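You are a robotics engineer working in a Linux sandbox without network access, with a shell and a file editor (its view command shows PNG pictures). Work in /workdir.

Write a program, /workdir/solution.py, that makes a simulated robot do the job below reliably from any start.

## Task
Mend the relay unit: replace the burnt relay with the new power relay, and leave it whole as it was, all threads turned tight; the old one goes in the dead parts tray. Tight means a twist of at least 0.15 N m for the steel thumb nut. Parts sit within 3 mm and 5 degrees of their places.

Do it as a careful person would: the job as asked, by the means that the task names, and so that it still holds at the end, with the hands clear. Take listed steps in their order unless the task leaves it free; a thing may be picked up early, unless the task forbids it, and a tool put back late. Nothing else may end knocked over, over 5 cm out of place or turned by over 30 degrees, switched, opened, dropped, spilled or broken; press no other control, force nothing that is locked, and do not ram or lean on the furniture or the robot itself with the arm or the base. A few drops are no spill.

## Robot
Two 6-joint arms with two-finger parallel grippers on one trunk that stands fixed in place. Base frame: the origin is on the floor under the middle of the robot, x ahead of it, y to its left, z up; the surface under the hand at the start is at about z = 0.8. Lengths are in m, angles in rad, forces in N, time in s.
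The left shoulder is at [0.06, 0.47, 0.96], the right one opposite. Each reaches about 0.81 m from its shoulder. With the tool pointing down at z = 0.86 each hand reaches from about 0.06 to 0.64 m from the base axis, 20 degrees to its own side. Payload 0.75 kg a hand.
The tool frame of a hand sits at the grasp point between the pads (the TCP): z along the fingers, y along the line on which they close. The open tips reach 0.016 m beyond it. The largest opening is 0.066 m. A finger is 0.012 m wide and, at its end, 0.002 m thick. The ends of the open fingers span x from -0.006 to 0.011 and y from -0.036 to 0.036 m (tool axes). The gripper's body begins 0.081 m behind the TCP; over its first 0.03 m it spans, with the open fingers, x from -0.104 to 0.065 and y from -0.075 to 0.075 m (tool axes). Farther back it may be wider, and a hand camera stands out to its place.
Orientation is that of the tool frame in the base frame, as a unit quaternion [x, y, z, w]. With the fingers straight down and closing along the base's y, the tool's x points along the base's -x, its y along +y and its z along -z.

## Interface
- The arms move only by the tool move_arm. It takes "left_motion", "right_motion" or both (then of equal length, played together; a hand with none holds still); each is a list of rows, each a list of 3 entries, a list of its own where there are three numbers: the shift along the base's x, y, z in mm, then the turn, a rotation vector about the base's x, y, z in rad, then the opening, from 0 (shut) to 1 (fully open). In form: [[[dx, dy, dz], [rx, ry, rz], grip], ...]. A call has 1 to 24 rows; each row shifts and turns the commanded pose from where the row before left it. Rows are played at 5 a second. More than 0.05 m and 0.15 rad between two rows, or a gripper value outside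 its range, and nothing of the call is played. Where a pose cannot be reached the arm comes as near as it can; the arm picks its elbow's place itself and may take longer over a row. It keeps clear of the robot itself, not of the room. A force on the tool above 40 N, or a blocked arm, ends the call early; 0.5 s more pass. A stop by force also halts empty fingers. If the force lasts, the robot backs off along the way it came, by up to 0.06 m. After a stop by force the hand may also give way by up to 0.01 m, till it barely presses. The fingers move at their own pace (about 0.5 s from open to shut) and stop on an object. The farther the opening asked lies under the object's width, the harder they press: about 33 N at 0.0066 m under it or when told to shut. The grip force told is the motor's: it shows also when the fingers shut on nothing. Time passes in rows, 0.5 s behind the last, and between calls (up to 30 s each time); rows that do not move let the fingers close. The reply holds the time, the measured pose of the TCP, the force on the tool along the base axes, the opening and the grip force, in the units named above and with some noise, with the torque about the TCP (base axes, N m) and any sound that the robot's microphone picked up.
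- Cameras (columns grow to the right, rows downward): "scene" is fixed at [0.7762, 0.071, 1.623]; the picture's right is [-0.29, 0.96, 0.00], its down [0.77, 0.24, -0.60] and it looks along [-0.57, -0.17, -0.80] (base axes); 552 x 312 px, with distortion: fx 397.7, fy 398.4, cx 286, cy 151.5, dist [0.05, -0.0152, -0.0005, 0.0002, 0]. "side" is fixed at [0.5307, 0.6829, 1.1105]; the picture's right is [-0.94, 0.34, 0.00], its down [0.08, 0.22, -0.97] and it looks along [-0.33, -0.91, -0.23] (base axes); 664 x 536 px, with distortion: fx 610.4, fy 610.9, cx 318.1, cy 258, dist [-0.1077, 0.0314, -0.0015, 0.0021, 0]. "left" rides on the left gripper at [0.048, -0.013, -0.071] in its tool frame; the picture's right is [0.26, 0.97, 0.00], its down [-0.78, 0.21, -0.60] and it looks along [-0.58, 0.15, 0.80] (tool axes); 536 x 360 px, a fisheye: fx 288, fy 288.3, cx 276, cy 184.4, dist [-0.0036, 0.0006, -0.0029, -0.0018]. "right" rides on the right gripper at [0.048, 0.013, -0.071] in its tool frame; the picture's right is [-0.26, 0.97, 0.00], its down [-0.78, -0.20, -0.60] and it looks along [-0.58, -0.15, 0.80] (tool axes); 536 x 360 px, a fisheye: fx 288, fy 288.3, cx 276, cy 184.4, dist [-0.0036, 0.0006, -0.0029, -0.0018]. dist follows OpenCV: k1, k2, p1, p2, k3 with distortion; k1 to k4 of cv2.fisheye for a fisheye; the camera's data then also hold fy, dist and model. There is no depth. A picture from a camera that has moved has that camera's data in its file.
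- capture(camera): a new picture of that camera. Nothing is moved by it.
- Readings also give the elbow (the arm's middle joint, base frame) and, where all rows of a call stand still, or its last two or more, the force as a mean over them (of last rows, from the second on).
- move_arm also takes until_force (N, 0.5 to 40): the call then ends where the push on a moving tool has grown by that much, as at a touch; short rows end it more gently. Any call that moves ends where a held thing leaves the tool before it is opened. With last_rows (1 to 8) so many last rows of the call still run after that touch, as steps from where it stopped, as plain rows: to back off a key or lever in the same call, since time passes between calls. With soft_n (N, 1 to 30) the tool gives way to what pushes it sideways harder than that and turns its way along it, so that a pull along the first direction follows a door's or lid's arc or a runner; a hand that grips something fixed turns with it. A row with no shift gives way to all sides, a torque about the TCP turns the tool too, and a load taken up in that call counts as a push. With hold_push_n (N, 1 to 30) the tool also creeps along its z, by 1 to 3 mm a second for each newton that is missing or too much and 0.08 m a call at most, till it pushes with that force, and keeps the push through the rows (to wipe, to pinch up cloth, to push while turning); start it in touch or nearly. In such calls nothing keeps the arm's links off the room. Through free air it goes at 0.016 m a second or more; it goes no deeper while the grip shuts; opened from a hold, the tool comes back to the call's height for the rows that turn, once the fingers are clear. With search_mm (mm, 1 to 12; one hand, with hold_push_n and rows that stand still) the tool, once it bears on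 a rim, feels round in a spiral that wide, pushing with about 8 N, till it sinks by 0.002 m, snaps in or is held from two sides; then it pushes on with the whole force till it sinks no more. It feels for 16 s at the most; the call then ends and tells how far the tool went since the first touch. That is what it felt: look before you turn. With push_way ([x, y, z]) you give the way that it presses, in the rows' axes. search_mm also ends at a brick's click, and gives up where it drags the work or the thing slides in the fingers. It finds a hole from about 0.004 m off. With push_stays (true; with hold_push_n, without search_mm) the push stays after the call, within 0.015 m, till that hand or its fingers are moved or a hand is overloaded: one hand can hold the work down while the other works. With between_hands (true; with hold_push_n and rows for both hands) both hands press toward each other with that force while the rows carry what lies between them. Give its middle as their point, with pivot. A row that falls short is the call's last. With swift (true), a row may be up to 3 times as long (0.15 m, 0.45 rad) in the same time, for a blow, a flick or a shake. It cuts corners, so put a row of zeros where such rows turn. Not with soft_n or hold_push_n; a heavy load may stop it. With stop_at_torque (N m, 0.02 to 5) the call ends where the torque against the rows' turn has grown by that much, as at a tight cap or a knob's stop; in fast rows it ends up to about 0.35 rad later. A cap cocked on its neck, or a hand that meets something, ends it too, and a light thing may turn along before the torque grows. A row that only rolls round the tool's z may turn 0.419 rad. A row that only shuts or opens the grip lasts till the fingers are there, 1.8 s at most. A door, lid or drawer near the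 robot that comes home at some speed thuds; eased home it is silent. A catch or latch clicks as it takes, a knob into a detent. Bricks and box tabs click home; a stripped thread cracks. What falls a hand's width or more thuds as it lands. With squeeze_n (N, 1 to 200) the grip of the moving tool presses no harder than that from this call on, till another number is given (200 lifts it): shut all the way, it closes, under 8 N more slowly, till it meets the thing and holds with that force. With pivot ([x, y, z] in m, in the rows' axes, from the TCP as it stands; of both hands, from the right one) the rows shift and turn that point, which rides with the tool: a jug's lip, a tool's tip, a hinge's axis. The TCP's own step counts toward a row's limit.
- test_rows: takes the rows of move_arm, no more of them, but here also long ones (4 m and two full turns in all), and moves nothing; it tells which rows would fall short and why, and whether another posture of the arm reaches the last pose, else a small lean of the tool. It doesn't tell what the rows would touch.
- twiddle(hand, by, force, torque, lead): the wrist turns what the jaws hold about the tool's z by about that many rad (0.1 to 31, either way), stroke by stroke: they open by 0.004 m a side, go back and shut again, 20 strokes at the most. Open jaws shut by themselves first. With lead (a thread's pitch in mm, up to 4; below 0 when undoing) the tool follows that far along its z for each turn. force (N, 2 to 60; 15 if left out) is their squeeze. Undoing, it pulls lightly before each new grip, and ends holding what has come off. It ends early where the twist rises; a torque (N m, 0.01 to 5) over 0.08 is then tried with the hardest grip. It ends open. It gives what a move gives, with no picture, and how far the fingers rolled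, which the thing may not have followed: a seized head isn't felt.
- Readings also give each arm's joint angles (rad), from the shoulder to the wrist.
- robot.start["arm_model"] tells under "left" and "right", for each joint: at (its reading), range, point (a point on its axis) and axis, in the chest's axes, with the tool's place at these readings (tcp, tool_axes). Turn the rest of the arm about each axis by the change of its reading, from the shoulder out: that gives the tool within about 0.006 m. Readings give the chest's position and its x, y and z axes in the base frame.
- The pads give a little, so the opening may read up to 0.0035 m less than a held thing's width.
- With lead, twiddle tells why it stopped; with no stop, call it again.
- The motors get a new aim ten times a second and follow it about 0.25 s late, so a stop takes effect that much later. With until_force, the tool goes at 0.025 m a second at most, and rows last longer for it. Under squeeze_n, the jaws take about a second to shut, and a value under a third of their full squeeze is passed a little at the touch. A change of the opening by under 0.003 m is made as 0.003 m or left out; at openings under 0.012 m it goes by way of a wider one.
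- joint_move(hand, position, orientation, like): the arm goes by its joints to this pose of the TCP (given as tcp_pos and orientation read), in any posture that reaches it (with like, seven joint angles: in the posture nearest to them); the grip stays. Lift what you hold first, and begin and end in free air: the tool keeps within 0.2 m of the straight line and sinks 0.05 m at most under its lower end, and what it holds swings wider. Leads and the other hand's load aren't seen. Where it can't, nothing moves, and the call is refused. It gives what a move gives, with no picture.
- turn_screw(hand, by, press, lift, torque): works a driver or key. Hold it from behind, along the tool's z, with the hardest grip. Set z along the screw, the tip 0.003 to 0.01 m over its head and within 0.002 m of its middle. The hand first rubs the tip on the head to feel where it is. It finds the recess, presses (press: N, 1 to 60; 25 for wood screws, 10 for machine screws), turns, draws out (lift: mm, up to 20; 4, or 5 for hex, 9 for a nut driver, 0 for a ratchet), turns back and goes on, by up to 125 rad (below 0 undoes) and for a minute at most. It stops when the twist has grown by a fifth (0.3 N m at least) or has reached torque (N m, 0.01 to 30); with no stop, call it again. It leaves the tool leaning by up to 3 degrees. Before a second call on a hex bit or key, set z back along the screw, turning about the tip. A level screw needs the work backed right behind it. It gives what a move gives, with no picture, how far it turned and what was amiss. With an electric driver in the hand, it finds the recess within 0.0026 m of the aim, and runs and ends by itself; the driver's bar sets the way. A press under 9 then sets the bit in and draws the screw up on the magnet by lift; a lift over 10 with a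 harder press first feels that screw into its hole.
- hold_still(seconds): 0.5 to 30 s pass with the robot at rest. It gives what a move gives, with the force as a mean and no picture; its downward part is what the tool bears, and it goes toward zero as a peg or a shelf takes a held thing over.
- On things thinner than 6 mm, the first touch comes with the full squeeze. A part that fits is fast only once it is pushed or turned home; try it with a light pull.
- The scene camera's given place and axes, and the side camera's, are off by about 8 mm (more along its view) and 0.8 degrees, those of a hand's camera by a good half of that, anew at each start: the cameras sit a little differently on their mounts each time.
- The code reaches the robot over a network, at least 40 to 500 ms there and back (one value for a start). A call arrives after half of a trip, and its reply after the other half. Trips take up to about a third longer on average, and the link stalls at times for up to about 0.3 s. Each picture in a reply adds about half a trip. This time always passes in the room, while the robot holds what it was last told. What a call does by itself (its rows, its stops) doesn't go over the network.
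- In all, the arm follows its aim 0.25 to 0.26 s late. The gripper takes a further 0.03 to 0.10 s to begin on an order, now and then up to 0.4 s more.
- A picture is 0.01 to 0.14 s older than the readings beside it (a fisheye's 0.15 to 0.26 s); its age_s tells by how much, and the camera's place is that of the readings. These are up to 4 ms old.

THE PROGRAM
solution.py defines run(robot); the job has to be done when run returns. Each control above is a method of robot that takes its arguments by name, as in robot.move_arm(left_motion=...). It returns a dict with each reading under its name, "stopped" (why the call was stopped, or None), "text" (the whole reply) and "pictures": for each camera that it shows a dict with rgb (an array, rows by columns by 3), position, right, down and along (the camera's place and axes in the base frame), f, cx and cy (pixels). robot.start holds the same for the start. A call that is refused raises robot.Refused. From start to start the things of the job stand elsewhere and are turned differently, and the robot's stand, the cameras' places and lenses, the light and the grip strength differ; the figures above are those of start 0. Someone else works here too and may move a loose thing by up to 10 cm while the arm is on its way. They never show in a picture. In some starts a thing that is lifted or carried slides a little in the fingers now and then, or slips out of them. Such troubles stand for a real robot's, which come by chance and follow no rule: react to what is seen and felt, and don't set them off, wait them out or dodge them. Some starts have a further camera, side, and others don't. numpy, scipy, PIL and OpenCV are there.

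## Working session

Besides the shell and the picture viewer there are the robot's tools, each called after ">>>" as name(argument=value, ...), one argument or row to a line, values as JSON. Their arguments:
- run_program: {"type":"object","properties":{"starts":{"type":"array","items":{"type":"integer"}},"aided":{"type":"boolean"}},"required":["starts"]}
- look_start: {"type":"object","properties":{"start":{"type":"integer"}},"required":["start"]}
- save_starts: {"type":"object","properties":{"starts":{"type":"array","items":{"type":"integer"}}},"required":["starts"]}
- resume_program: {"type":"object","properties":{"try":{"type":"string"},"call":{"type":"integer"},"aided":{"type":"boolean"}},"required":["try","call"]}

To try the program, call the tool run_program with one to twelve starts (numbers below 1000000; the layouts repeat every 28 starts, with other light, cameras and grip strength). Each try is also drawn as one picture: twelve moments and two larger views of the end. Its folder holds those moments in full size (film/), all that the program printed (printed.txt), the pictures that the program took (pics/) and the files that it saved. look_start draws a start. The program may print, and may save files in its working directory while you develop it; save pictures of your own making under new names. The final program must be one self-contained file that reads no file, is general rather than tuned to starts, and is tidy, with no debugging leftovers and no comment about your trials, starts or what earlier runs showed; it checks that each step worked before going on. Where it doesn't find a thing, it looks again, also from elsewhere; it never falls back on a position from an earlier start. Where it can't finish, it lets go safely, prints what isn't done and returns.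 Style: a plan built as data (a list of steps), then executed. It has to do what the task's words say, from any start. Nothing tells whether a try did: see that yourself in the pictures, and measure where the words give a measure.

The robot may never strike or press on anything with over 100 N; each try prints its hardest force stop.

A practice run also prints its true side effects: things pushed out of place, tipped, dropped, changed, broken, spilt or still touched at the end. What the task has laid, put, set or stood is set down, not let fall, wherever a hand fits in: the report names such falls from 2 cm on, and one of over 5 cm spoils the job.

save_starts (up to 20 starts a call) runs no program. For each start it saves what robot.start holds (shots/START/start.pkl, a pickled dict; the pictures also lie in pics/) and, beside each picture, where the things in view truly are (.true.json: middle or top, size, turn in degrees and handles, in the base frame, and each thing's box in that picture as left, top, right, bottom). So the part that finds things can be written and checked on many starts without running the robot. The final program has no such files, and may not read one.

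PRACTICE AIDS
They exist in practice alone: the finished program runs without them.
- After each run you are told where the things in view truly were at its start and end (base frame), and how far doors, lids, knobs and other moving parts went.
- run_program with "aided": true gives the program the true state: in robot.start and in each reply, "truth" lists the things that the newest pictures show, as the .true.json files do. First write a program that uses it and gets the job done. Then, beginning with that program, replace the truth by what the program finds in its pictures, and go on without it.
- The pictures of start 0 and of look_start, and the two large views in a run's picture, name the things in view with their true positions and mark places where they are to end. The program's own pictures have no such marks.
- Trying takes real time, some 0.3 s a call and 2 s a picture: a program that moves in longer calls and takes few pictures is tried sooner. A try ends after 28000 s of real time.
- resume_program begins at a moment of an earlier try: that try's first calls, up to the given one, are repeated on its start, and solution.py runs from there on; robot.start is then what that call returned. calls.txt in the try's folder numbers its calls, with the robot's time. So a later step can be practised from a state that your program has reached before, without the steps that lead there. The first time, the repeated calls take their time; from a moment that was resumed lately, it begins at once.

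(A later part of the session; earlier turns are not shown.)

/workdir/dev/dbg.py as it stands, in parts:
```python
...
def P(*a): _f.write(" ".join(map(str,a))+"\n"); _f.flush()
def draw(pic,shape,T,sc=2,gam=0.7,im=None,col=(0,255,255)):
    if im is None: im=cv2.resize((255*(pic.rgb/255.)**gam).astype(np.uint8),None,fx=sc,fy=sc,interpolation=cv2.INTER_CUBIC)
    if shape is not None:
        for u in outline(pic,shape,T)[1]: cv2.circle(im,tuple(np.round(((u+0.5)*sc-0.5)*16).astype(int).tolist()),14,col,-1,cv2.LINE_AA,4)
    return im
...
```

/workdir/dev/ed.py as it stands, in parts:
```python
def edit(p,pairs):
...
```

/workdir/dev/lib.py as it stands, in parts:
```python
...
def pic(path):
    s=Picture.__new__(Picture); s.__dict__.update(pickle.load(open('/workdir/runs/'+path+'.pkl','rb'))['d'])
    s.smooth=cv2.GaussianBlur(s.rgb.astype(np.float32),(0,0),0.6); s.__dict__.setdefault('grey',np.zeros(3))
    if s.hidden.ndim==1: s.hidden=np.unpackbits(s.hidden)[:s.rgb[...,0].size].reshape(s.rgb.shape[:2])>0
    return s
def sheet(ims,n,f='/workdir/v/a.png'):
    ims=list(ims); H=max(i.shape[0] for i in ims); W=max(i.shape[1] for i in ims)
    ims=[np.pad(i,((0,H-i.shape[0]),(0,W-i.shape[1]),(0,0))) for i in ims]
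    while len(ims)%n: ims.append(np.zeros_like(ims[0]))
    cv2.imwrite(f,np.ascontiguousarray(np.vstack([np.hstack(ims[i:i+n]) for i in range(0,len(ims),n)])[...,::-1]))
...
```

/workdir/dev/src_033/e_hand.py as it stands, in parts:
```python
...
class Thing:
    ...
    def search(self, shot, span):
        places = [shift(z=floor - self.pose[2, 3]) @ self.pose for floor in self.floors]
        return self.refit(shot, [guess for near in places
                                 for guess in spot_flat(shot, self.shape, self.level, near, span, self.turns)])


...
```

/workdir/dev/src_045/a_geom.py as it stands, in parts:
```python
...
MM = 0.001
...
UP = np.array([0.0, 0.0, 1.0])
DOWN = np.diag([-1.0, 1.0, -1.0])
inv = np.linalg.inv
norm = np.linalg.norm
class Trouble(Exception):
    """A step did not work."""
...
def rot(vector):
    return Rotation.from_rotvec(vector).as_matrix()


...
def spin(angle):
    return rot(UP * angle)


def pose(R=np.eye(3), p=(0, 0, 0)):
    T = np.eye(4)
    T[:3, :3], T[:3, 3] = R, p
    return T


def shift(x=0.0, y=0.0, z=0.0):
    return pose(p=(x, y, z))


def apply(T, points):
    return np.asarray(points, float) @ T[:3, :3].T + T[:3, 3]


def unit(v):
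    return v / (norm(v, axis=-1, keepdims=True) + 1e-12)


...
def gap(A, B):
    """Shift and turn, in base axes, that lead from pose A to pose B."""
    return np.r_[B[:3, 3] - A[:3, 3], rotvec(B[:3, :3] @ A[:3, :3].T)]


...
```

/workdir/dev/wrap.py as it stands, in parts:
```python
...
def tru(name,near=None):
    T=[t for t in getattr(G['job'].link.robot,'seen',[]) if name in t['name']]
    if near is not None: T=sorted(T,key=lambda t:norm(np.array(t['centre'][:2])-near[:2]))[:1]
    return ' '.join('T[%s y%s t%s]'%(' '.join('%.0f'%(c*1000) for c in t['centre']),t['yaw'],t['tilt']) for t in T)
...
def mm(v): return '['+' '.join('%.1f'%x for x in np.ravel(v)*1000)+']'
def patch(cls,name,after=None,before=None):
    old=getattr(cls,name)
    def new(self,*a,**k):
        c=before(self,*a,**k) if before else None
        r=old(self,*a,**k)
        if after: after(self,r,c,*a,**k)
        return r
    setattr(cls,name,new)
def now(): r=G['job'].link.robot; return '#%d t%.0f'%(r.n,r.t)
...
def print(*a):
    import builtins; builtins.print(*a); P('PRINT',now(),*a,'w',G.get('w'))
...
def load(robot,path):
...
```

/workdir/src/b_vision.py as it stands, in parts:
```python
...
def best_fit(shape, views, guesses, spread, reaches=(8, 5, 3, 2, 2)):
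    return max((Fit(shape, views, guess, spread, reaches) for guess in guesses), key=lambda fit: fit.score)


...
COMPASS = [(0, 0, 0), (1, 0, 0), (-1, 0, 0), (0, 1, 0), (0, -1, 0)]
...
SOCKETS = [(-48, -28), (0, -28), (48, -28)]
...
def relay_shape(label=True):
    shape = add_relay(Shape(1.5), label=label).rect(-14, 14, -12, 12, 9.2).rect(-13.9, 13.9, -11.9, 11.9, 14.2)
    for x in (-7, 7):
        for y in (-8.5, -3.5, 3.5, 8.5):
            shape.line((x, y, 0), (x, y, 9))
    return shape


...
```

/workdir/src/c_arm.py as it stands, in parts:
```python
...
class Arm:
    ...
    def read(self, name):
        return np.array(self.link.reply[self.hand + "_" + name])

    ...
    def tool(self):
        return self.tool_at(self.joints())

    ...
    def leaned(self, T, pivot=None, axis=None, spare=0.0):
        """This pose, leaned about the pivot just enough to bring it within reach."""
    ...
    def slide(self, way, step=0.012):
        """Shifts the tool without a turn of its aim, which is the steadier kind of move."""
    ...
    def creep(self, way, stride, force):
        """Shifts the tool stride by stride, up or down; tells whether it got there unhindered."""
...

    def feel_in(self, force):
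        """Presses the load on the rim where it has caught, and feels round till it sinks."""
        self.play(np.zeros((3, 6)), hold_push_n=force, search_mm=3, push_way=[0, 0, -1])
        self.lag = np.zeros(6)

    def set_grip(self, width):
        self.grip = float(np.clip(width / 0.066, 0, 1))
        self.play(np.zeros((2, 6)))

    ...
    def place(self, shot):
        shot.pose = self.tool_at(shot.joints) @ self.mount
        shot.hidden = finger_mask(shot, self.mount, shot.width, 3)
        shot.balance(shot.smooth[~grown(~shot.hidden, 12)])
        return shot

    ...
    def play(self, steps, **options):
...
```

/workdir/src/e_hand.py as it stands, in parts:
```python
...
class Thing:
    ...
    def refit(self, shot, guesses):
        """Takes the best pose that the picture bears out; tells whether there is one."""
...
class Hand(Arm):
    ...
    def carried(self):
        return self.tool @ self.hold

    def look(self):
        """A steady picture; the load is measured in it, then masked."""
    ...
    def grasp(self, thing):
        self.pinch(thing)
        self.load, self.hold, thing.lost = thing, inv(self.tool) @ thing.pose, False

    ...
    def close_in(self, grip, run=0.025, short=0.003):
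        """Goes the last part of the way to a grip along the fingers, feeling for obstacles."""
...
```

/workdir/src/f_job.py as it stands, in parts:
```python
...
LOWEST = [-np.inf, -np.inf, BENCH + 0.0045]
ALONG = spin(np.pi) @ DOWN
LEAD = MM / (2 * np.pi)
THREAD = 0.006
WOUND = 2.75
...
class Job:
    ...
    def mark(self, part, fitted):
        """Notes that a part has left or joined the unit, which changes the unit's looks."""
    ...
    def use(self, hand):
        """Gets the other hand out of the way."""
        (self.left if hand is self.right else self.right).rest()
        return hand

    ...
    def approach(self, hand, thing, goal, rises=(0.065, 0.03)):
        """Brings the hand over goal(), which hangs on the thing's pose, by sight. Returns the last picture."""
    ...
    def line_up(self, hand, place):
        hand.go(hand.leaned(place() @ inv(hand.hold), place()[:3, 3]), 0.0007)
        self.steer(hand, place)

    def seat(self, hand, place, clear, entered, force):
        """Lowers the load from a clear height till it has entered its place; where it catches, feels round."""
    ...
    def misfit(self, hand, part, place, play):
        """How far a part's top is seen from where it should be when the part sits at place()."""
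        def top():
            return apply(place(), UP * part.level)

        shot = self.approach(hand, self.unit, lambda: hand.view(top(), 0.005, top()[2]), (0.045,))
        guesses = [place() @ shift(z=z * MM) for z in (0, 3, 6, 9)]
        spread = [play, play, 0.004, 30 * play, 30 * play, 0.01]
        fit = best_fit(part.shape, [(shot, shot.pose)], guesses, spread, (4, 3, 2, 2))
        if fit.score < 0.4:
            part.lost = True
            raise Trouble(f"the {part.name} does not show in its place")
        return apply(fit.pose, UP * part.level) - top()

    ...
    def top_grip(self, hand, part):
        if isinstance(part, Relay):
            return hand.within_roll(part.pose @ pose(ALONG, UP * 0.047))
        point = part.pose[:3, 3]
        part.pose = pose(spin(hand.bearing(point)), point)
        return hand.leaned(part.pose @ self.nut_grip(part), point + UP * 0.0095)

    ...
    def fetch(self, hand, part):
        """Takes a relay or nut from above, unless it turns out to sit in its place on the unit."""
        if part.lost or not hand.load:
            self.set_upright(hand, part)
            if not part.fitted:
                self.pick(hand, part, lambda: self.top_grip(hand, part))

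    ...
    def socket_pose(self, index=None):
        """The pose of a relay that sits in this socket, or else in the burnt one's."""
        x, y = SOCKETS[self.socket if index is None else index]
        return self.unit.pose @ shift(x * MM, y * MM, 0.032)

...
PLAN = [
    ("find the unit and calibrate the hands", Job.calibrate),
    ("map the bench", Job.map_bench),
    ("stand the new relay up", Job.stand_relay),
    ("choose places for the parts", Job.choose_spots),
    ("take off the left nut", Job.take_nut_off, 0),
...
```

```bash
cd /workdir && python3 -c "
exec(open('dev/lib.py').read())
ims=[]
for p in ['047_start15/p060','047_start15/p061','047_start15/p066','047_start15/p067']:
    s=pic(p); sh=relay_shape(True)
    im=draw(s,sh if s.hold is not None else None,s.pose@inv(s.mount)@s.hold if s.hold is not None else None,sc=3)
    ims.append(im[250:1080,350:1300])
sheet(ims,2)
"
```

```text
(no output)
```

View /workdir/v/a.png

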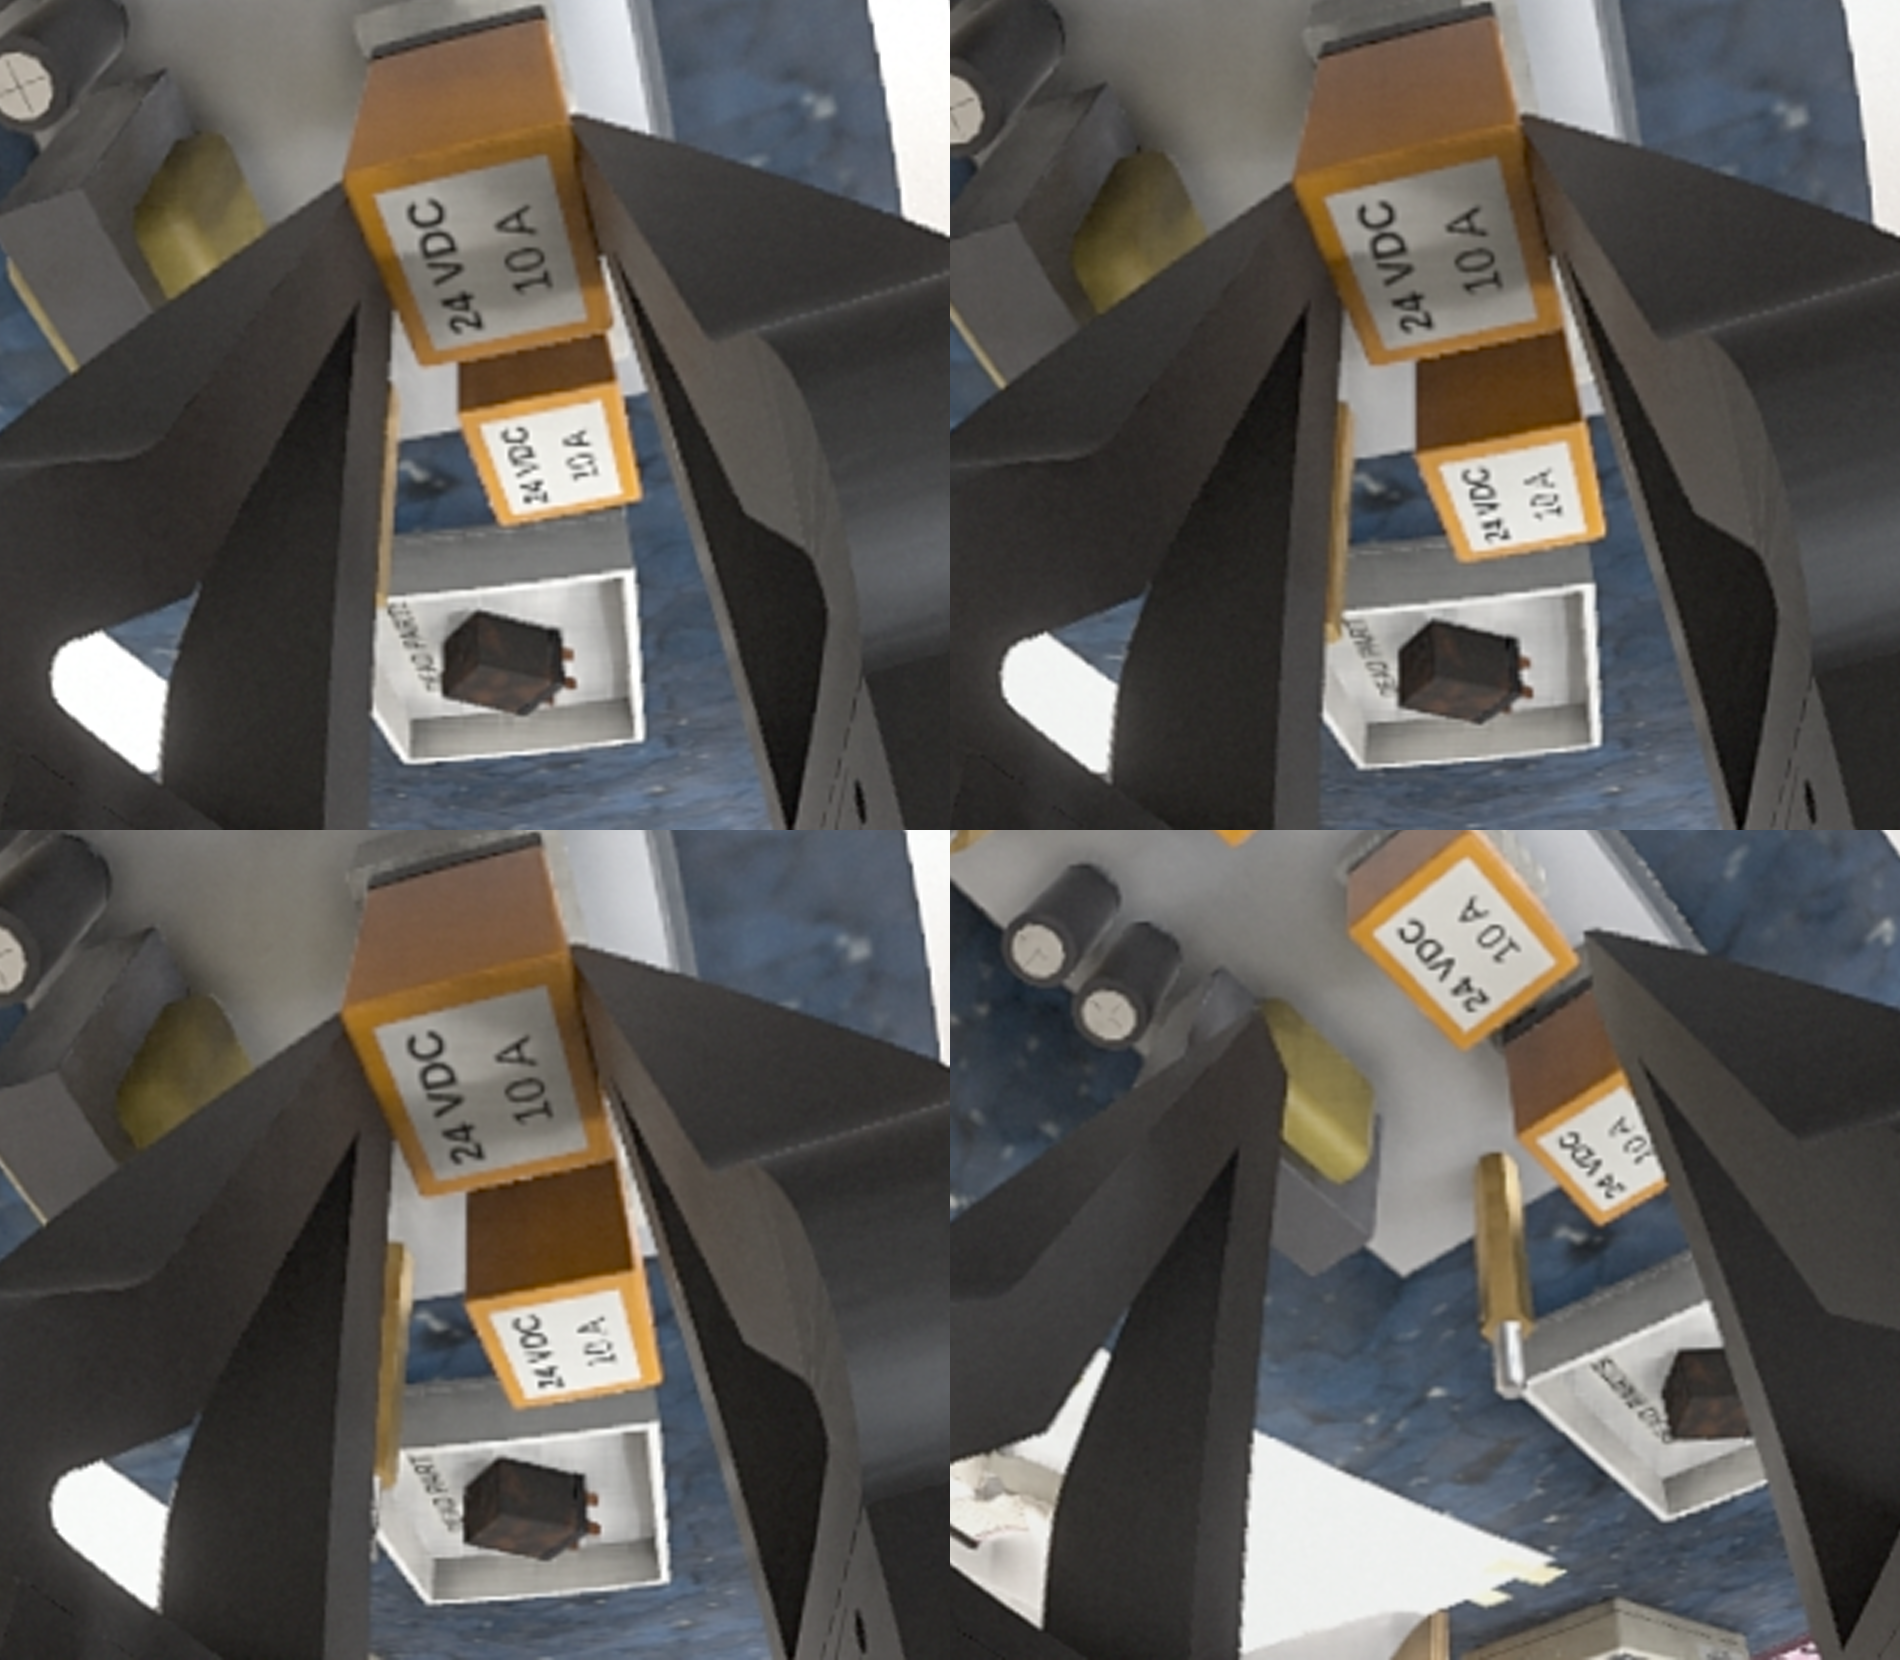

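```bash
cd /workdir && sed -n 440,496p src/b_vision.py; grep -n "^class Fit" -A70 src/b_vision.py
```

```text
    green = np.where(picture.hidden, 0, picture.green() * 2 - 1).astype(np.float32)[::2, ::2]
    best = (-np.inf,)
    for scale in (0.92, 0.96, 1, 1.04, 1.08):
        for turn in (-0.14, -0.07, 0, 0.07, 0.14):
            guess = pose(T[:3, :3] @ spin(turn), T[:3, 3] * scale)
            mask = np.zeros(np.add(green.shape, 80), np.uint8)
            corners = np.rint(picture.project(apply(guess, COVER_HULL)) / 2 + 40).astype(np.int32)
            cv2.fillConvexPoly(mask, cv2.convexHull(corners), 1)
            match = cv2.matchTemplate(mask.astype(np.float32), green, cv2.TM_CCORR)
            _, merit, _, place = cv2.minMaxLoc(match)
            if merit > best[0]:
                best = merit, guess, 80 - 2 * np.array(place)
    _, guess, pixels = best
    middle = apply(guess, [0, 0, 0.085])
    ray = picture.rays(picture.project(middle) + pixels)[0]
    return pose(rot(np.cross(unit(middle), ray))) @ guess


SOCKETS = [(-48, -28), (0, -28), (48, -28)]


def add_relay(shape, x=0, y=0, z=0, label=True):
    """A relay whose pins end at this place."""
    shape.rect(x - 13.7, x + 13.7, y - 11.8, y + 11.8, z + 45)
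    for dx in (-13.8, 13.8):
        for dy in (-11.8, 11.8):
            shape.line((x + dx, y + dy, z + 10), (x + dx, y + dy, z + 44))
    if label:
        shape.rect(x - 11, x + 11, y - 9, y + 9, z + 45.1)
    return shape.block(x - 13.8, x + 13.8, y - 11.8, y + 11.8, z + 9, z + 45)


def relay_shape(label=True):
    shape = add_relay(Shape(1.5), label=label).rect(-14, 14, -12, 12, 9.2).rect(-13.9, 13.9, -11.9, 11.9, 14.2)
    for x in (-7, 7):
        for y in (-8.5, -3.5, 3.5, 8.5):
            shape.line((x, y, 0), (x, y, 9))
    return shape


def open_shape(contents):
    """The unit without its cover; each socket is empty or holds a good or a burnt relay."""
    shape = Shape().rect(-85.1, 85.1, -55.1, 55.1, 29.2).block(-90, 90, -60, 60, 0, 24)
    shape.rect(-41, 13, 23, 45, 70.6).block(-41, 13, 23, 45, 29, 70.6).block(-30, 2, 15, 53, 35, 63)
    for x in (26, 45):
        shape.ring(x, 34, 57.1, 5.4).drum(x, 34, 29, 57, 7.5)
    for x, y in STUDS:
        shape.drum(x, y, 29, 97, 4)
    for (x, y), content in zip(SOCKETS, contents):
        shape.box(x - 15, x + 15, y - 15, y + 15, 29.2, 41)
        if content != "empty":
            add_relay(shape, x, y, 32, content == "good")
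        else:
            for dx in (-7, 7):
                for dy in (-6, 6):
                    shape.rect(x + dx - 1, x + dx + 1, y + dy - 3, y + dy + 3, 41.1)
    return shape
218:class Fit:
219-    """A shape's pose fitted to the edges in one or more pictures.
220-
221-    `views` pairs each picture with its camera's pose in the frame of `guess`;
222-    `spread` tells how far the guess may be off: shifts, then turns, in the shape's axes.
223-    """
224-
225-    def __init__(self, shape, views, guess, spread, reaches=(8, 5, 3, 2, 2)):
226-        self.pose, self.score, self.count = guess, 0.0, 0
227-        middle = shift(*shape.points.mean(0))
228-        prior = 0.25 / np.square(spread)
229-        for reach in reaches:
230-            marks = []
231-            for picture, camera in views:
232-                seen, pixels, normals = outline(picture, shape, inv(camera) @ self.pose)
233-                offsets, strength = picture.edges(pixels, normals, reach)
234-                marks.append((picture, inv(camera), shape.points[seen], normals,
235-                              pixels + normals * offsets[:, None], np.clip(strength / 8 - 0.4, 0, 1)))
236-            trust = np.concatenate([mark[5] for mark in marks])
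237-            if len(trust) < 8:
238-                return
239-            for turn in range(4):
240-                misses, J = map(np.concatenate, zip(*[self.misses(middle, *m[:5]) for m in marks]))
241-                weights = trust / (1 + (misses / max(0.45 * reach * 0.7 ** turn, 0.5)) ** 2) ** 2
242-                off = gap(np.eye(4), inv(guess @ middle) @ self.pose @ middle)
243-                self.information = J.T @ (J * weights[:, None]) + np.diag(prior)
244-                step = -np.linalg.solve(self.information, J.T @ (weights * misses) + prior * off)
245-                self.pose = self.pose @ middle @ moved(np.eye(4), step) @ inv(middle)
246-        self.good = (np.abs(misses) < 1) & (trust > 0.3)
247-        self.score, self.count = self.good.mean(), self.good.sum()
248-
249-    def misses(self, middle, picture, to_camera, points, normals, marks):
250-        T = to_camera @ self.pose
251-        seen = apply(T, points)
252-        pixels = picture.project(seen)
253-        slopes = np.stack([((picture.project(seen + axis * 1e-5) - pixels) * normals).sum(1) / 1e-5
254-                           for axis in T[:3, :3].T], 1)
255-        J = np.c_[slopes, np.cross(points - middle[:3, 3], slopes)]
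256-        return ((pixels - marks) * normals).sum(1), J
257-
258-
259-def best_fit(shape, views, guesses, spread, reaches=(8, 5, 3, 2, 2)):
260-    return max((Fit(shape, views, guess, spread, reaches) for guess in guesses), key=lambda fit: fit.score)
261-
262-
263-def finger_edges(width):
264-    """The sharp edges of both fingers that the hand's camera sees, in the tool frame."""
265-    shape = Shape(2.0)
266-    for side in (-1, 1):
267-        y, flip = side * width / MM / 2, np.array([1, side, 1])
268-        near, far = np.array([9.13, y, 16.1]), np.array([-1.37, y, 15.9])
269-        shape.line(near, far)
270-        shape.line(near, near + 27 * flip * [0.174, 0.513, -1])
271-        shape.line(far, far + 37 * flip * [-0.353, 0.096, -1])
272-    return shape
273-
274-
275-def finger_mask(picture, mount, width, margin):
276-    """The pixels that the fingers cover."""
277-    sections = np.array([[(9.3, 0, 16.2), (9.3, 2, 16.2), (-1.5, 2, 16), (-1.5, 0, 16)],
278-                         [(16.5, 3.9, -25), (16.5, 22, -25), (-16, 22, -25), (-16, 3.9, -25)],
279-                         [(25, 10, -66), (25, 45, -66), (-31, 45, -66), (-31, 7.8, -66)]])
280-    shares, mask = np.linspace(0, 1, 6)[:, None, None, None], 0
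281-    for side in (-1, 1):
282-        finger = (sections * MM + [0, width / 2, 0]) * [1, side, 1]
283-        for corners in (finger[:2].reshape(-1, 3), finger[1:].reshape(-1, 3)):
284-            hull = (corners[:, None] * shares + corners * (1 - shares)).reshape(-1, 3)
285-            mask = mask | picture.silhouette(apply(inv(mount), hull))
286-    return grown(mask, margin)
287-
288-
```

```bash
cd /workdir && sed -n '/STEP 10/,/STEP 11/p' runs/047_start24/log.txt | grep -v "   see" | cut -c1-170 | sed -n 9,45p
cat > dev/t_proud.py <<'E'
exec(open('/workdir/dev/lib.py').read())
import re
rows=[]
for d in sorted(glob.glob('/workdir/runs/04[3-9]_start*')+glob.glob('/workdir/runs/05*_start*')):
    if len(sys.argv)>1 and sys.argv[1] not in d: continue
    if not os.path.exists(d+'/log.txt'): continue
    L=open(d+'/log.txt').read(); m=re.search(r'socket (\d)',L)
    for k,off,t in re.findall(r'proud p(\d+) new relay (\[.*?\]).* t(\d+)\]',L):
        s=pic(os.path.basename(d)+'/p'+k); x,y=SOCKETS[int(m.group(1))]; S=s.fit@shift(x*MM,y*MM,0.032); sh=relay_shape(True)
        def tipped(w,a): 
            e=np.r_[np.multiply(w,[0.0138,0.0118]),0.009]; return S@shift(*e)@pose(rot(np.cross(UP,np.r_[w,0])*a))@shift(*-e)
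        G=[S@shift(z=z*MM) for z in (0,3,6)]+[tipped(np.array(w[:2]),0.09) for w in COMPASS[1:]]
        f=best_fit(sh,[(s,s.pose)],G,[0.001,0.001,0.002,0.04,0.04,0.02],(4,3,2,2))
        rel=inv(S)@f.pose; top=apply(rel,UP*0.045)-UP*0.045
        rows.append((int(t),os.path.basename(d),k,off,'%.2f'%f.score,top*1000,norm(top[:2])*1000,np.degrees(np.arccos(rel[2,2])),apply(rel,UP*0.009)*1000-UP*9))
for r in sorted(rows,key=lambda r:r[0]): print(*[('%.1f'%x if isinstance(x,float) else x) for x in r])
E
python3 dev/t_proud.py; grep -n "^COMPASS" src/*.py
```

```text
   look p072 new relay dhold [0.0 0.0 -0.1 -1.6 -0.8 0.0] hold [-0.5 -0.7 48.3] fit 0.93/145 T[315 -55 868 y-114.0 t2]
   look p073 new relay dhold [-0.0 0.1 0.1 -2.3 0.3 -0.9] hold [-0.5 -0.6 48.4] fit 0.92/144 T[316 -54 868 y-114.0 t2]
  lined [0.1 -0.4 -0.0 20.3 -10.5 -10.8] #562 t823
   creep r [-0.0 -0.0 -16.0] False went [-0.5 -0.6 -5.3] F [ 2.2  3.9 10.2] #566 t827
  seated [-0.4 -0.2 6.3 -12.4 6.2 10.5] #566 t827
   look p074 new relay dhold [0.1 -0.2 -0.1 2.9 0.7 1.0] hold [-0.4 -0.7 48.3] fit 0.92/145 T[315 -55 861 y-114.0 t1]
   look p075 new relay dhold [0.0 0.1 -0.0 -1.9 0.2 0.2] hold [-0.4 -0.7 48.2] fit 0.91/145 T[315 -55 861 y-113.0 t2]
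  lined [0.4 0.3 -6.5 15.9 -8.9 -14.3] #580 t841
   creep r [-0.0 -0.0 -7.5] False went [1.4 1.0 -3.0] F [-1.7 -2.  31.8] #590 t852
   creep r [0.0 0.0 7.0] False went [0.2 0.3 -0.0] F [-3.1 -1.  -6.5] #597 t859
   look p076 new relay dhold [3.0 0.8 -0.3 -21.5 76.6 9.2] hold [2.7 0.1 47.9] fit 0.93/152 T[316 -54 858 y-114.0 t5]
   look p077 new relay dhold [-1.4 0.0 -0.2 -1.1 -37.7 -2.9] hold [1.3 0.2 47.7] fit 0.89/144 T[315 -55 859 y-114.0 t2]
   look p078 new relay dhold [-0.6 -0.1 -0.0 1.5 -15.9 -0.7] hold [0.6 0.1 47.7] fit 0.88/144 T[315 -55 859 y-114.0 t1]
  lined [0.2 -0.1 -4.0 -3.2 -14.2 -2.5] #615 t876
  release right new relay [323.3 -60.4 836.2] z [16.2 -5.1 999.9] #617 t880
  proud p079 new relay [0.8 -0.0 4.1] 0.92/232 T[315 -55 859 y-114.0 t1]
PRINT #620 t882 Could not plug in the new relay: the new relay is not home. w 0.023
   match [83, 81, 84] 0.95
  relay p084 new relay False [322.0 -60.1 861.6] axis [-0.01 -0.01  1.  ] head -113 merit 0.95 T[315 -55 859 y-114.0 t1] #636 t905
   creep r [0.6 0.0 -25.0] True went [0.3 -0.4 -25.7] F [-0.2  0.   2.8] #651 t925
  grasp right new relay w 0.0227 f 33.2 hold [-0.0 0.0 46.0] moved [0.2 0.2 -0.3] #652 t927
   creep r [0.0 0.0 20.0] True went [0.5 0.3 21.2] F [-1.1 -1.4 -4.6] #656 t932
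   look p087 new relay dhold [0.6 0.4 1.1 -9.5 6.2 8.7] hold [0.6 0.5 47.2] fit 0.87/145 T[316 -56 881 y-114.0 t3]
   look p088 new relay dhold [0.1 0.1 -0.9 -2.9 -6.0 0.6] hold [0.7 0.6 46.3] fit 0.90/150 T[317 -55 928 y-114.0 t1]
   look p089 new relay dhold [-0.0 -0.0 0.2 1.7 1.9 -5.0] hold [0.7 0.5 46.5] fit 0.95/157 T[314 -54 898 y-114.0 t0]
   look p090 new relay dhold [0.1 -0.0 -0.2 -0.3 -1.7 0.9] hold [0.7 0.5 46.3] fit 0.88/146 T[315 -56 868 y-114.0 t1]
   look p091 new relay dhold [0.0 -0.1 0.0 1.9 0.6 0.6] hold [0.7 0.4 46.3] fit 0.87/145 T[315 -55 868 y-114.0 t1]
  lined [0.3 -0.2 -1.1 11.9 -5.9 6.4] #671 t945
   creep r [-0.0 -0.0 -16.0] False went [-0.1 0.1 -6.2] F [1.7 4.2 9.2] #679 t954
  seated [0.2 0.3 5.9 -2.9 0.1 -2.6] #679 t954
   look p092 new relay dhold [0.8 -0.2 0.1 3.9 20.7 -0.7] hold [1.5 0.3 46.4] fit 0.89/146 T[315 -55 860 y-114.0 t2]
   look p093 new relay dhold [-0.1 0.0 0.0 -0.2 -1.9 -0.2] hold [1.4 0.3 46.4] fit 0.91/149 T[315 -55 860 y-114.0 t2]
   look p094 new relay dhold [-0.1 -0.1 -0.1 1.0 -2.8 -0.0] hold [1.4 0.2 46.3] fit 0.87/143 T[315 -55 860 y-114.0 t2]
  lined [0.3 0.6 -5.7 22.8 -5.5 -2.3] #699 t972
   !! #706 t980 ['heard: snap']
   creep r [-0.0 -0.0 -6.7] False went [0.1 -0.3 -5.7] F [-3.8 -4.9 25.6] #716 t991
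   creep r [0.0 0.0 7.0] False went [0.0 0.6 0.3] F [-7.2 -6.2 -5.1] #722 t998
0 043_start2 065 [0.0 0.1 -0.3] 0.96 [-0.07  0.04 -0.32] 0.1 0.4 [-0.17  0.24 -0.32]
1 043_start1 063 [0.7 0.1 0.6] 0.95 [0.16 0.66 0.55] 0.7 0.5 [0.07 0.34 0.55]
1 043_start8 082 [0.6 0.5 0.0] 0.96 [-0.6   0.46  0.15] 0.8 0.4 [-0.33  0.41  0.15]
1 047_start1 083 [-0.1 -0.5 0.8] 0.90 [ 0.45 -0.24  0.83] 0.5 1.0 [-0.06  0.09  0.84]
1 047_start17 083 [0.6 -0.1 1.0] 0.95 [0.45 0.41 1.05] 0.6 0.5 [0.61 0.17 1.05]
1 047_start22 082 [0.0 -0.9 0.6] 0.93 [ 0.88 -0.25  0.65] 0.9 1.4 [0.04 0.03 0.66]
1 047_start24 079 [0.8 -0.0 4.1] 0.92 [-0.27  0.7   4.15] 0.8 0.7 [-0.35  0.28  4.15]
1 047_start26 083 [1.2 0.1 -0.0] 0.96 [ 0.06  1.23 -0.05] 1.2 1.2 [-0.13  0.51 -0.04]
2 043_start10 087 [1.1 -0.0 1.4] 0.96 [0.41 1.02 1.38] 1.1 1.5 [-0.06  0.16  1.39]
2 043_start12 062 [0.4 0.8 0.3] 0.91 [-0.89  0.25  0.34] 0.9 0.8 [-0.38  0.13  0.34]
2 043_start13 064 [-1.1 -0.3 0.1] 0.98 [ 0.07 -1.13  0.08] 1.1 2.0 [-0.17  0.12  0.11]
2 043_start22 065 [1.1 0.1 1.0] 0.97 [0.23 1.14 0.99] 1.2 1.3 [0.19 0.3  1.  ]
2 043_start27 074 [1.2 1.2 0.5] 0.98 [-1.49  0.82  0.48] 1.7 1.9 [-0.43  0.3   0.5 ]
2 043_start27 080 [0.7 1.2 0.4] 0.96 [-1.27  0.33  0.5 ] 1.3 1.4 [-0.39  0.35  0.52]
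2 043_start5 079 [0.6 0.8 0.6] 0.96 [-0.81  0.63  0.64] 1.0 1.1 [-0.21  0.35  0.65]
2 043_start7 075 [1.1 1.1 0.7] 1.00 [-0.06  1.57  0.72] 1.6 1.8 [-0.03  0.43  0.74]
2 047_start11 078 [-1.3 0.0 0.0] 0.92 [-0.05 -1.34  0.06] 1.3 2.0 [-0.08 -0.06  0.08]
2 047_start24 096 [0.6 1.2 0.6] 0.87 [-1.29  0.04  0.66] 1.3 1.4 [-0.44  0.28  0.67]
2 047_start25 115 [-0.4 1.0 -0.4] 0.95 [-1.06  0.14 -0.28] 1.1 0.6 [-0.78  0.38 -0.28]
2 047_start5 118 [0.4 1.4 0.9] 0.95 [-1.4   0.45  0.92] 1.5 1.8 [-0.27  0.29  0.94]
2 047_start7 116 [1.1 0.9 0.8] 0.99 [0.1  1.4  0.81] 1.4 1.7 [-0.23  0.37  0.83]
3 043_start10 063 [1.9 0.6 1.7] 0.98 [0.15 2.02 1.73] 2.0 2.8 [0.2  0.28 1.77]
3 043_start10 069 [1.9 0.3 1.6] 0.92 [0.35 1.95 1.42] 2.0 2.6 [0.14 0.3  1.46]
3 043_start10 075 [2.1 0.5 1.2] 0.95 [0.26 2.21 1.06] 2.2 2.9 [0.06 0.42 1.1 ]
3 043_start10 081 [1.7 0.3 1.1] 0.97 [0.31 1.7  1.14] 1.7 2.3 [-0.06  0.33  1.17]
3 043_start17 073 [1.6 1.0 0.7] 1.00 [0.05 1.84 0.7 ] 1.8 2.1 [-0.    0.51  0.73]
3 043_start17 079 [1.9 1.2 1.0] 0.98 [0.06 2.29 0.98] 2.3 2.8 [0.1  0.53 1.02]
3 043_start5 073 [0.6 2.0 0.9] 0.96 [-1.97  0.68  0.86] 2.1 2.5 [-0.4   0.39  0.89]
3 043_start7 081 [1.3 1.3 0.6] 0.99 [-0.06  1.83  0.63] 1.8 2.2 [0.08 0.48 0.65]
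3 043_start7 087 [1.4 1.3 0.8] 0.99 [-0.03  1.98  0.69] 2.0 2.4 [0.09 0.5  0.72]
3 043_start7 093 [1.4 1.3 0.8] 0.99 [-0.01  1.91  0.8 ] 1.9 2.3 [-0.02  0.49  0.83]
3 043_start7 099 [1.7 1.6 0.8] 0.99 [-0.04  2.29  0.87] 2.3 2.8 [-0.05  0.54  0.91]
3 047_start4 108 [-1.7 0.5 1.6] 1.00 [-1.06 -1.42  1.6 ] 1.8 3.0 [0.14 0.02 1.65]
3 047_start4 132 [-2.1 0.3 1.3] 1.00 [-0.98 -1.83  1.31] 2.1 3.3 [ 0.07 -0.04  1.37]
3 047_start5 085 [0.8 1.9 1.2] 0.97 [-1.93  0.85  1.15] 2.1 2.6 [-0.39  0.37  1.18]
3 047_start5 097 [1.2 1.5 1.0] 0.97 [-1.42  1.21  1.01] 1.9 2.1 [-0.32  0.47  1.03]
3 047_start5 107 [0.7 1.8 0.8] 0.98 [-1.85  0.78  0.76] 2.0 2.3 [-0.42  0.4   0.79]
4 043_start17 085 [2.1 1.4 1.0] 0.99 [0.01 2.5  1.07] 2.5 3.2 [0.1  0.51 1.12]
4 043_start17 091 [2.3 1.4 0.8] 1.00 [0.03 2.66 0.89] 2.7 3.4 [0.27 0.56 0.96]
4 043_start17 097 [2.5 1.6 0.6] 1.00 [0.03 3.   0.67] 3.0 3.7 [0.13 0.68 0.75]
4 047_start25 100 [-0.7 -0.0 2.3] 0.98 [-0.36 -2.72  0.97] 2.7 4.1 [ 0.16 -0.2   1.06]
4 047_start4 080 [-1.0 -0.6 2.5] 0.99 [ 0.19 -3.12  0.94] 3.1 4.7 [ 0.06 -0.2   1.06]
4 047_start7 103 [1.8 1.6 0.7] 1.00 [-0.01  2.35  0.74] 2.3 2.9 [0.06 0.5  0.78]
5 047_start25 083 [-0.8 -0.5 2.0] 1.00 [-0.01 -3.02  0.52] 3.0 4.5 [ 0.16 -0.21  0.63]
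5 047_start4 119 [-1.2 -0.6 2.4] 0.99 [ 0.13 -3.32  0.95] 3.3 5.0 [ 0.14 -0.18  1.09]
6 047_start13 130 [-1.9 -1.1 2.2] 0.99 [ 0.11 -4.48  1.32] 4.5 6.5 [-0.17 -0.4   1.55]
6 047_start13 158 [-1.8 -0.7 3.0] 0.96 [-0.32 -4.06  1.6 ] 4.1 5.9 [ 0.05 -0.38  1.79]
6 047_start13 171 [-2.0 -0.9 2.8] 0.94 [-0.13 -4.34  1.49] 4.3 6.4 [ 0.01 -0.34  1.72]
6 047_start13 185 [-1.9 -1.2 2.5] 0.98 [ 0.17 -4.51  1.54] 4.5 6.5 [-0.15 -0.44  1.77]
6 047_start15 067 [-1.8 0.1 1.7] 0.95 [ 0.15 -4.55  1.35] 4.6 6.7 [-0.04 -0.35  1.59]
6 047_start15 082 [-1.9 0.0 1.9] 0.93 [ 0.16 -4.69  1.46] 4.7 6.8 [-0.09 -0.43  1.71]
6 047_start15 097 [-1.5 0.0 1.8] 0.93 [ 0.16 -4.28  1.42] 4.3 6.2 [ 0.   -0.38  1.63]
6 047_start15 110 [-1.5 0.0 1.7] 0.92 [ 0.04 -4.19  1.01] 4.2 8.2 [-0.12  0.93  1.37]
6 047_start15 124 [-1.9 0.1 1.7] 0.93 [ 0.12 -4.64  1.25] 4.6 6.8 [-0.12 -0.38  1.5 ]
6 047_start4 095 [-2.2 -0.8 2.7] 0.99 [ 0.01 -4.38  1.1 ] 4.4 6.5 [ 0.09 -0.3   1.33]
7 047_start13 145 [-2.4 -1.2 2.2] 0.94 [ 0.02 -5.04  1.1 ] 5.0 7.6 [-0.44 -0.28  1.42]
src/b_vision.py:311:COMPASS = [(0, 0, 0), (1, 0, 0), (-1, 0, 0), (0, 1, 0), (0, -1, 0)]
```

```bash
cd /workdir && cp -r src dev/src_047 && cat > /tmp/e.py <<'E'
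exec(open('dev/ed.py').read())
edit('src/c_arm.py',[('''    def feel_in(self, force):''','''    def bear(self, force):
        """Presses down on something firm, or pulls if the force is negative, and takes any sideways push away."""
        start = self.tool[2, 3]
        for _ in range(20):
            excess = self.read("force") - UP * force
            if norm(excess) < 2 or abs(self.tool[2, 3] - start) > 0.012:
                break
            self.play([np.r_[np.clip(excess / 2500, -0.005, 0.005), 0, 0, 0], np.zeros(6)])
        self.lag = np.zeros(6)

    def feel_in(self, force):''')])
edit('src/f_job.py',[
('''ALONG = spin(np.pi) @ DOWN
''','''ALONG = spin(np.pi) @ DOWN
RELAY_GRIP = pose(ALONG, [-0.0035, 0, 0.046])
'''),
("part.pose @ pose(ALONG, UP * 0.047))","part.pose @ RELAY_GRIP)"),
('''        guesses = [place() @ shift(z=z * MM) for z in (0, 3, 6, 9)]
        spread = [play, play, 0.004, 30 * play, 30 * play, 0.01]
''','''        guesses = [place() @ shift(z=z * MM) for z in (0, 3, 6, 9)]
        guesses += [place() @ pose(rot(np.multiply(axis, 80 * play)), UP * play) for axis in COMPASS[1:]]
        spread = [play, play, 0.004, 40 * play, 40 * play, 0.01]
'''),
])
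E
python3 /tmp/e.py
cat > dev/x.py <<'E'
STOP=11
patch(Arm,'bear',lambda s,r,c,f:P('   bear',f,'went',mm(gap(c[0],s.tool)),'F',s.read('force'),'T',s.read('wrist_torque'),'calls',G['job'].link.robot.n-c[1],now()),lambda s,f:(s.tool,G['job'].link.robot.n))
def take_seated2(self, relay):
    hand=self.right; hand.grip=0.62
    self.approach(hand, self.unit, lambda: self.socket_pose() @ RELAY_GRIP)
    relay.pose=self.socket_pose(); hand.close_in(hand.leaned(relay.pose @ RELAY_GRIP)); hand.grasp(relay)
def unplug(self):
    hand=self.right; relay=self.relay; take_seated2(self,relay)
    foot, still = UP * -0.035, np.zeros(6)
    for angle in np.repeat([0.05, 0.08, 0.1, 0.1, 0.1, 0.12, 0.12, 0.12], 2) * ([1, -1] * 8):
        for _ in range(4):
            if hand.read("force")[2] > -9: hand.play([np.r_[UP * 0.0016, 0, 0, 0], still])
        if hand.carried[2, 3] > relay.pose[2, 3] + 0.011:
            self.mark(relay, False); hand.creep(UP * 0.03, 0.01, 14); hand.look(); return
        turn = self.unit.pose[:3, 0] * angle
        rock = np.r_[foot - rot(turn) @ foot, turn] / 2
        hand.play([rock, rock, still, still, -rock, -rock, still])
    raise Trouble('no unplug')
def finish(self,v):
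    hand=self.right
    def peek(): self.unit.refit(hand.look(),[self.unit.pose]); P('  PEEK',mm(gap(self.socket_pose(),hand.carried)))
    peek(); hand.bear(30); peek()
    if v=='A': hand.bear(-9); hand.bear(2)
    if v=='B': hand.bear(2)
    if v=='C': hand.bear(10)
    if v=='D':
        hand.bear(20); a=np.arange(17)*np.pi/2.0; r=np.r_[0,np.linspace(0.007,0,16)]; pts=np.c_[r*np.cos(a),r*np.sin(a),0*r]
        hand.play(np.c_[np.diff(pts,axis=0),np.zeros((16,3))].tolist() and list(np.c_[np.diff(pts,axis=0),np.zeros((16,3))])+[np.zeros(6)]*2); hand.bear(2)
    peek(); T=hand.tool; hand.load.pose,hand.load=hand.carried,None; hand.set_grip(hand.width+0.016); P('  opened',mm(gap(T,hand.tool))); hand.slide(-0.04*hand.tool[:3,2])
    off=self.misfit(hand,self.relay,self.socket_pose,0.001); P('RESULT',v,mm(inv(self.unit.pose)[:3,:3]@off),'%.1f'%(1000*norm(off[:2])),tru('power relay',self.socket_pose()[:3,3]))
    return off
def plug_test(self):
    hand, relay = self.use(self.right), self.relay
    order=G.setdefault('order',list(G['rng'].permutation(list('ABCD'))))
    while order:
        self.fetch(hand, relay)
        if relay.fitted: unplug(self)
        self.approach(hand, self.unit, lambda: self.socket_pose() @ inv(hand.hold), (0.074, 0.04))
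        self.line_up(hand, lambda: self.socket_pose() @ shift(z=0.013))
        self.seat(hand, self.socket_pose(), 0.012, 0.0065, 9)
        self.mark(relay, True)
        v=order.pop(0); off=finish(self,v)
        if norm(off[:2])>0.0014 or off[2]>0.002:
            P('RETRY'); take_seated2(self,relay); finish(self,v)
        if order: unplug(self)
PLAN[10]=('plug test',plug_test)
E
./mk.sh dev/wrap.py dev/x.py
```

```text
(no output)
```

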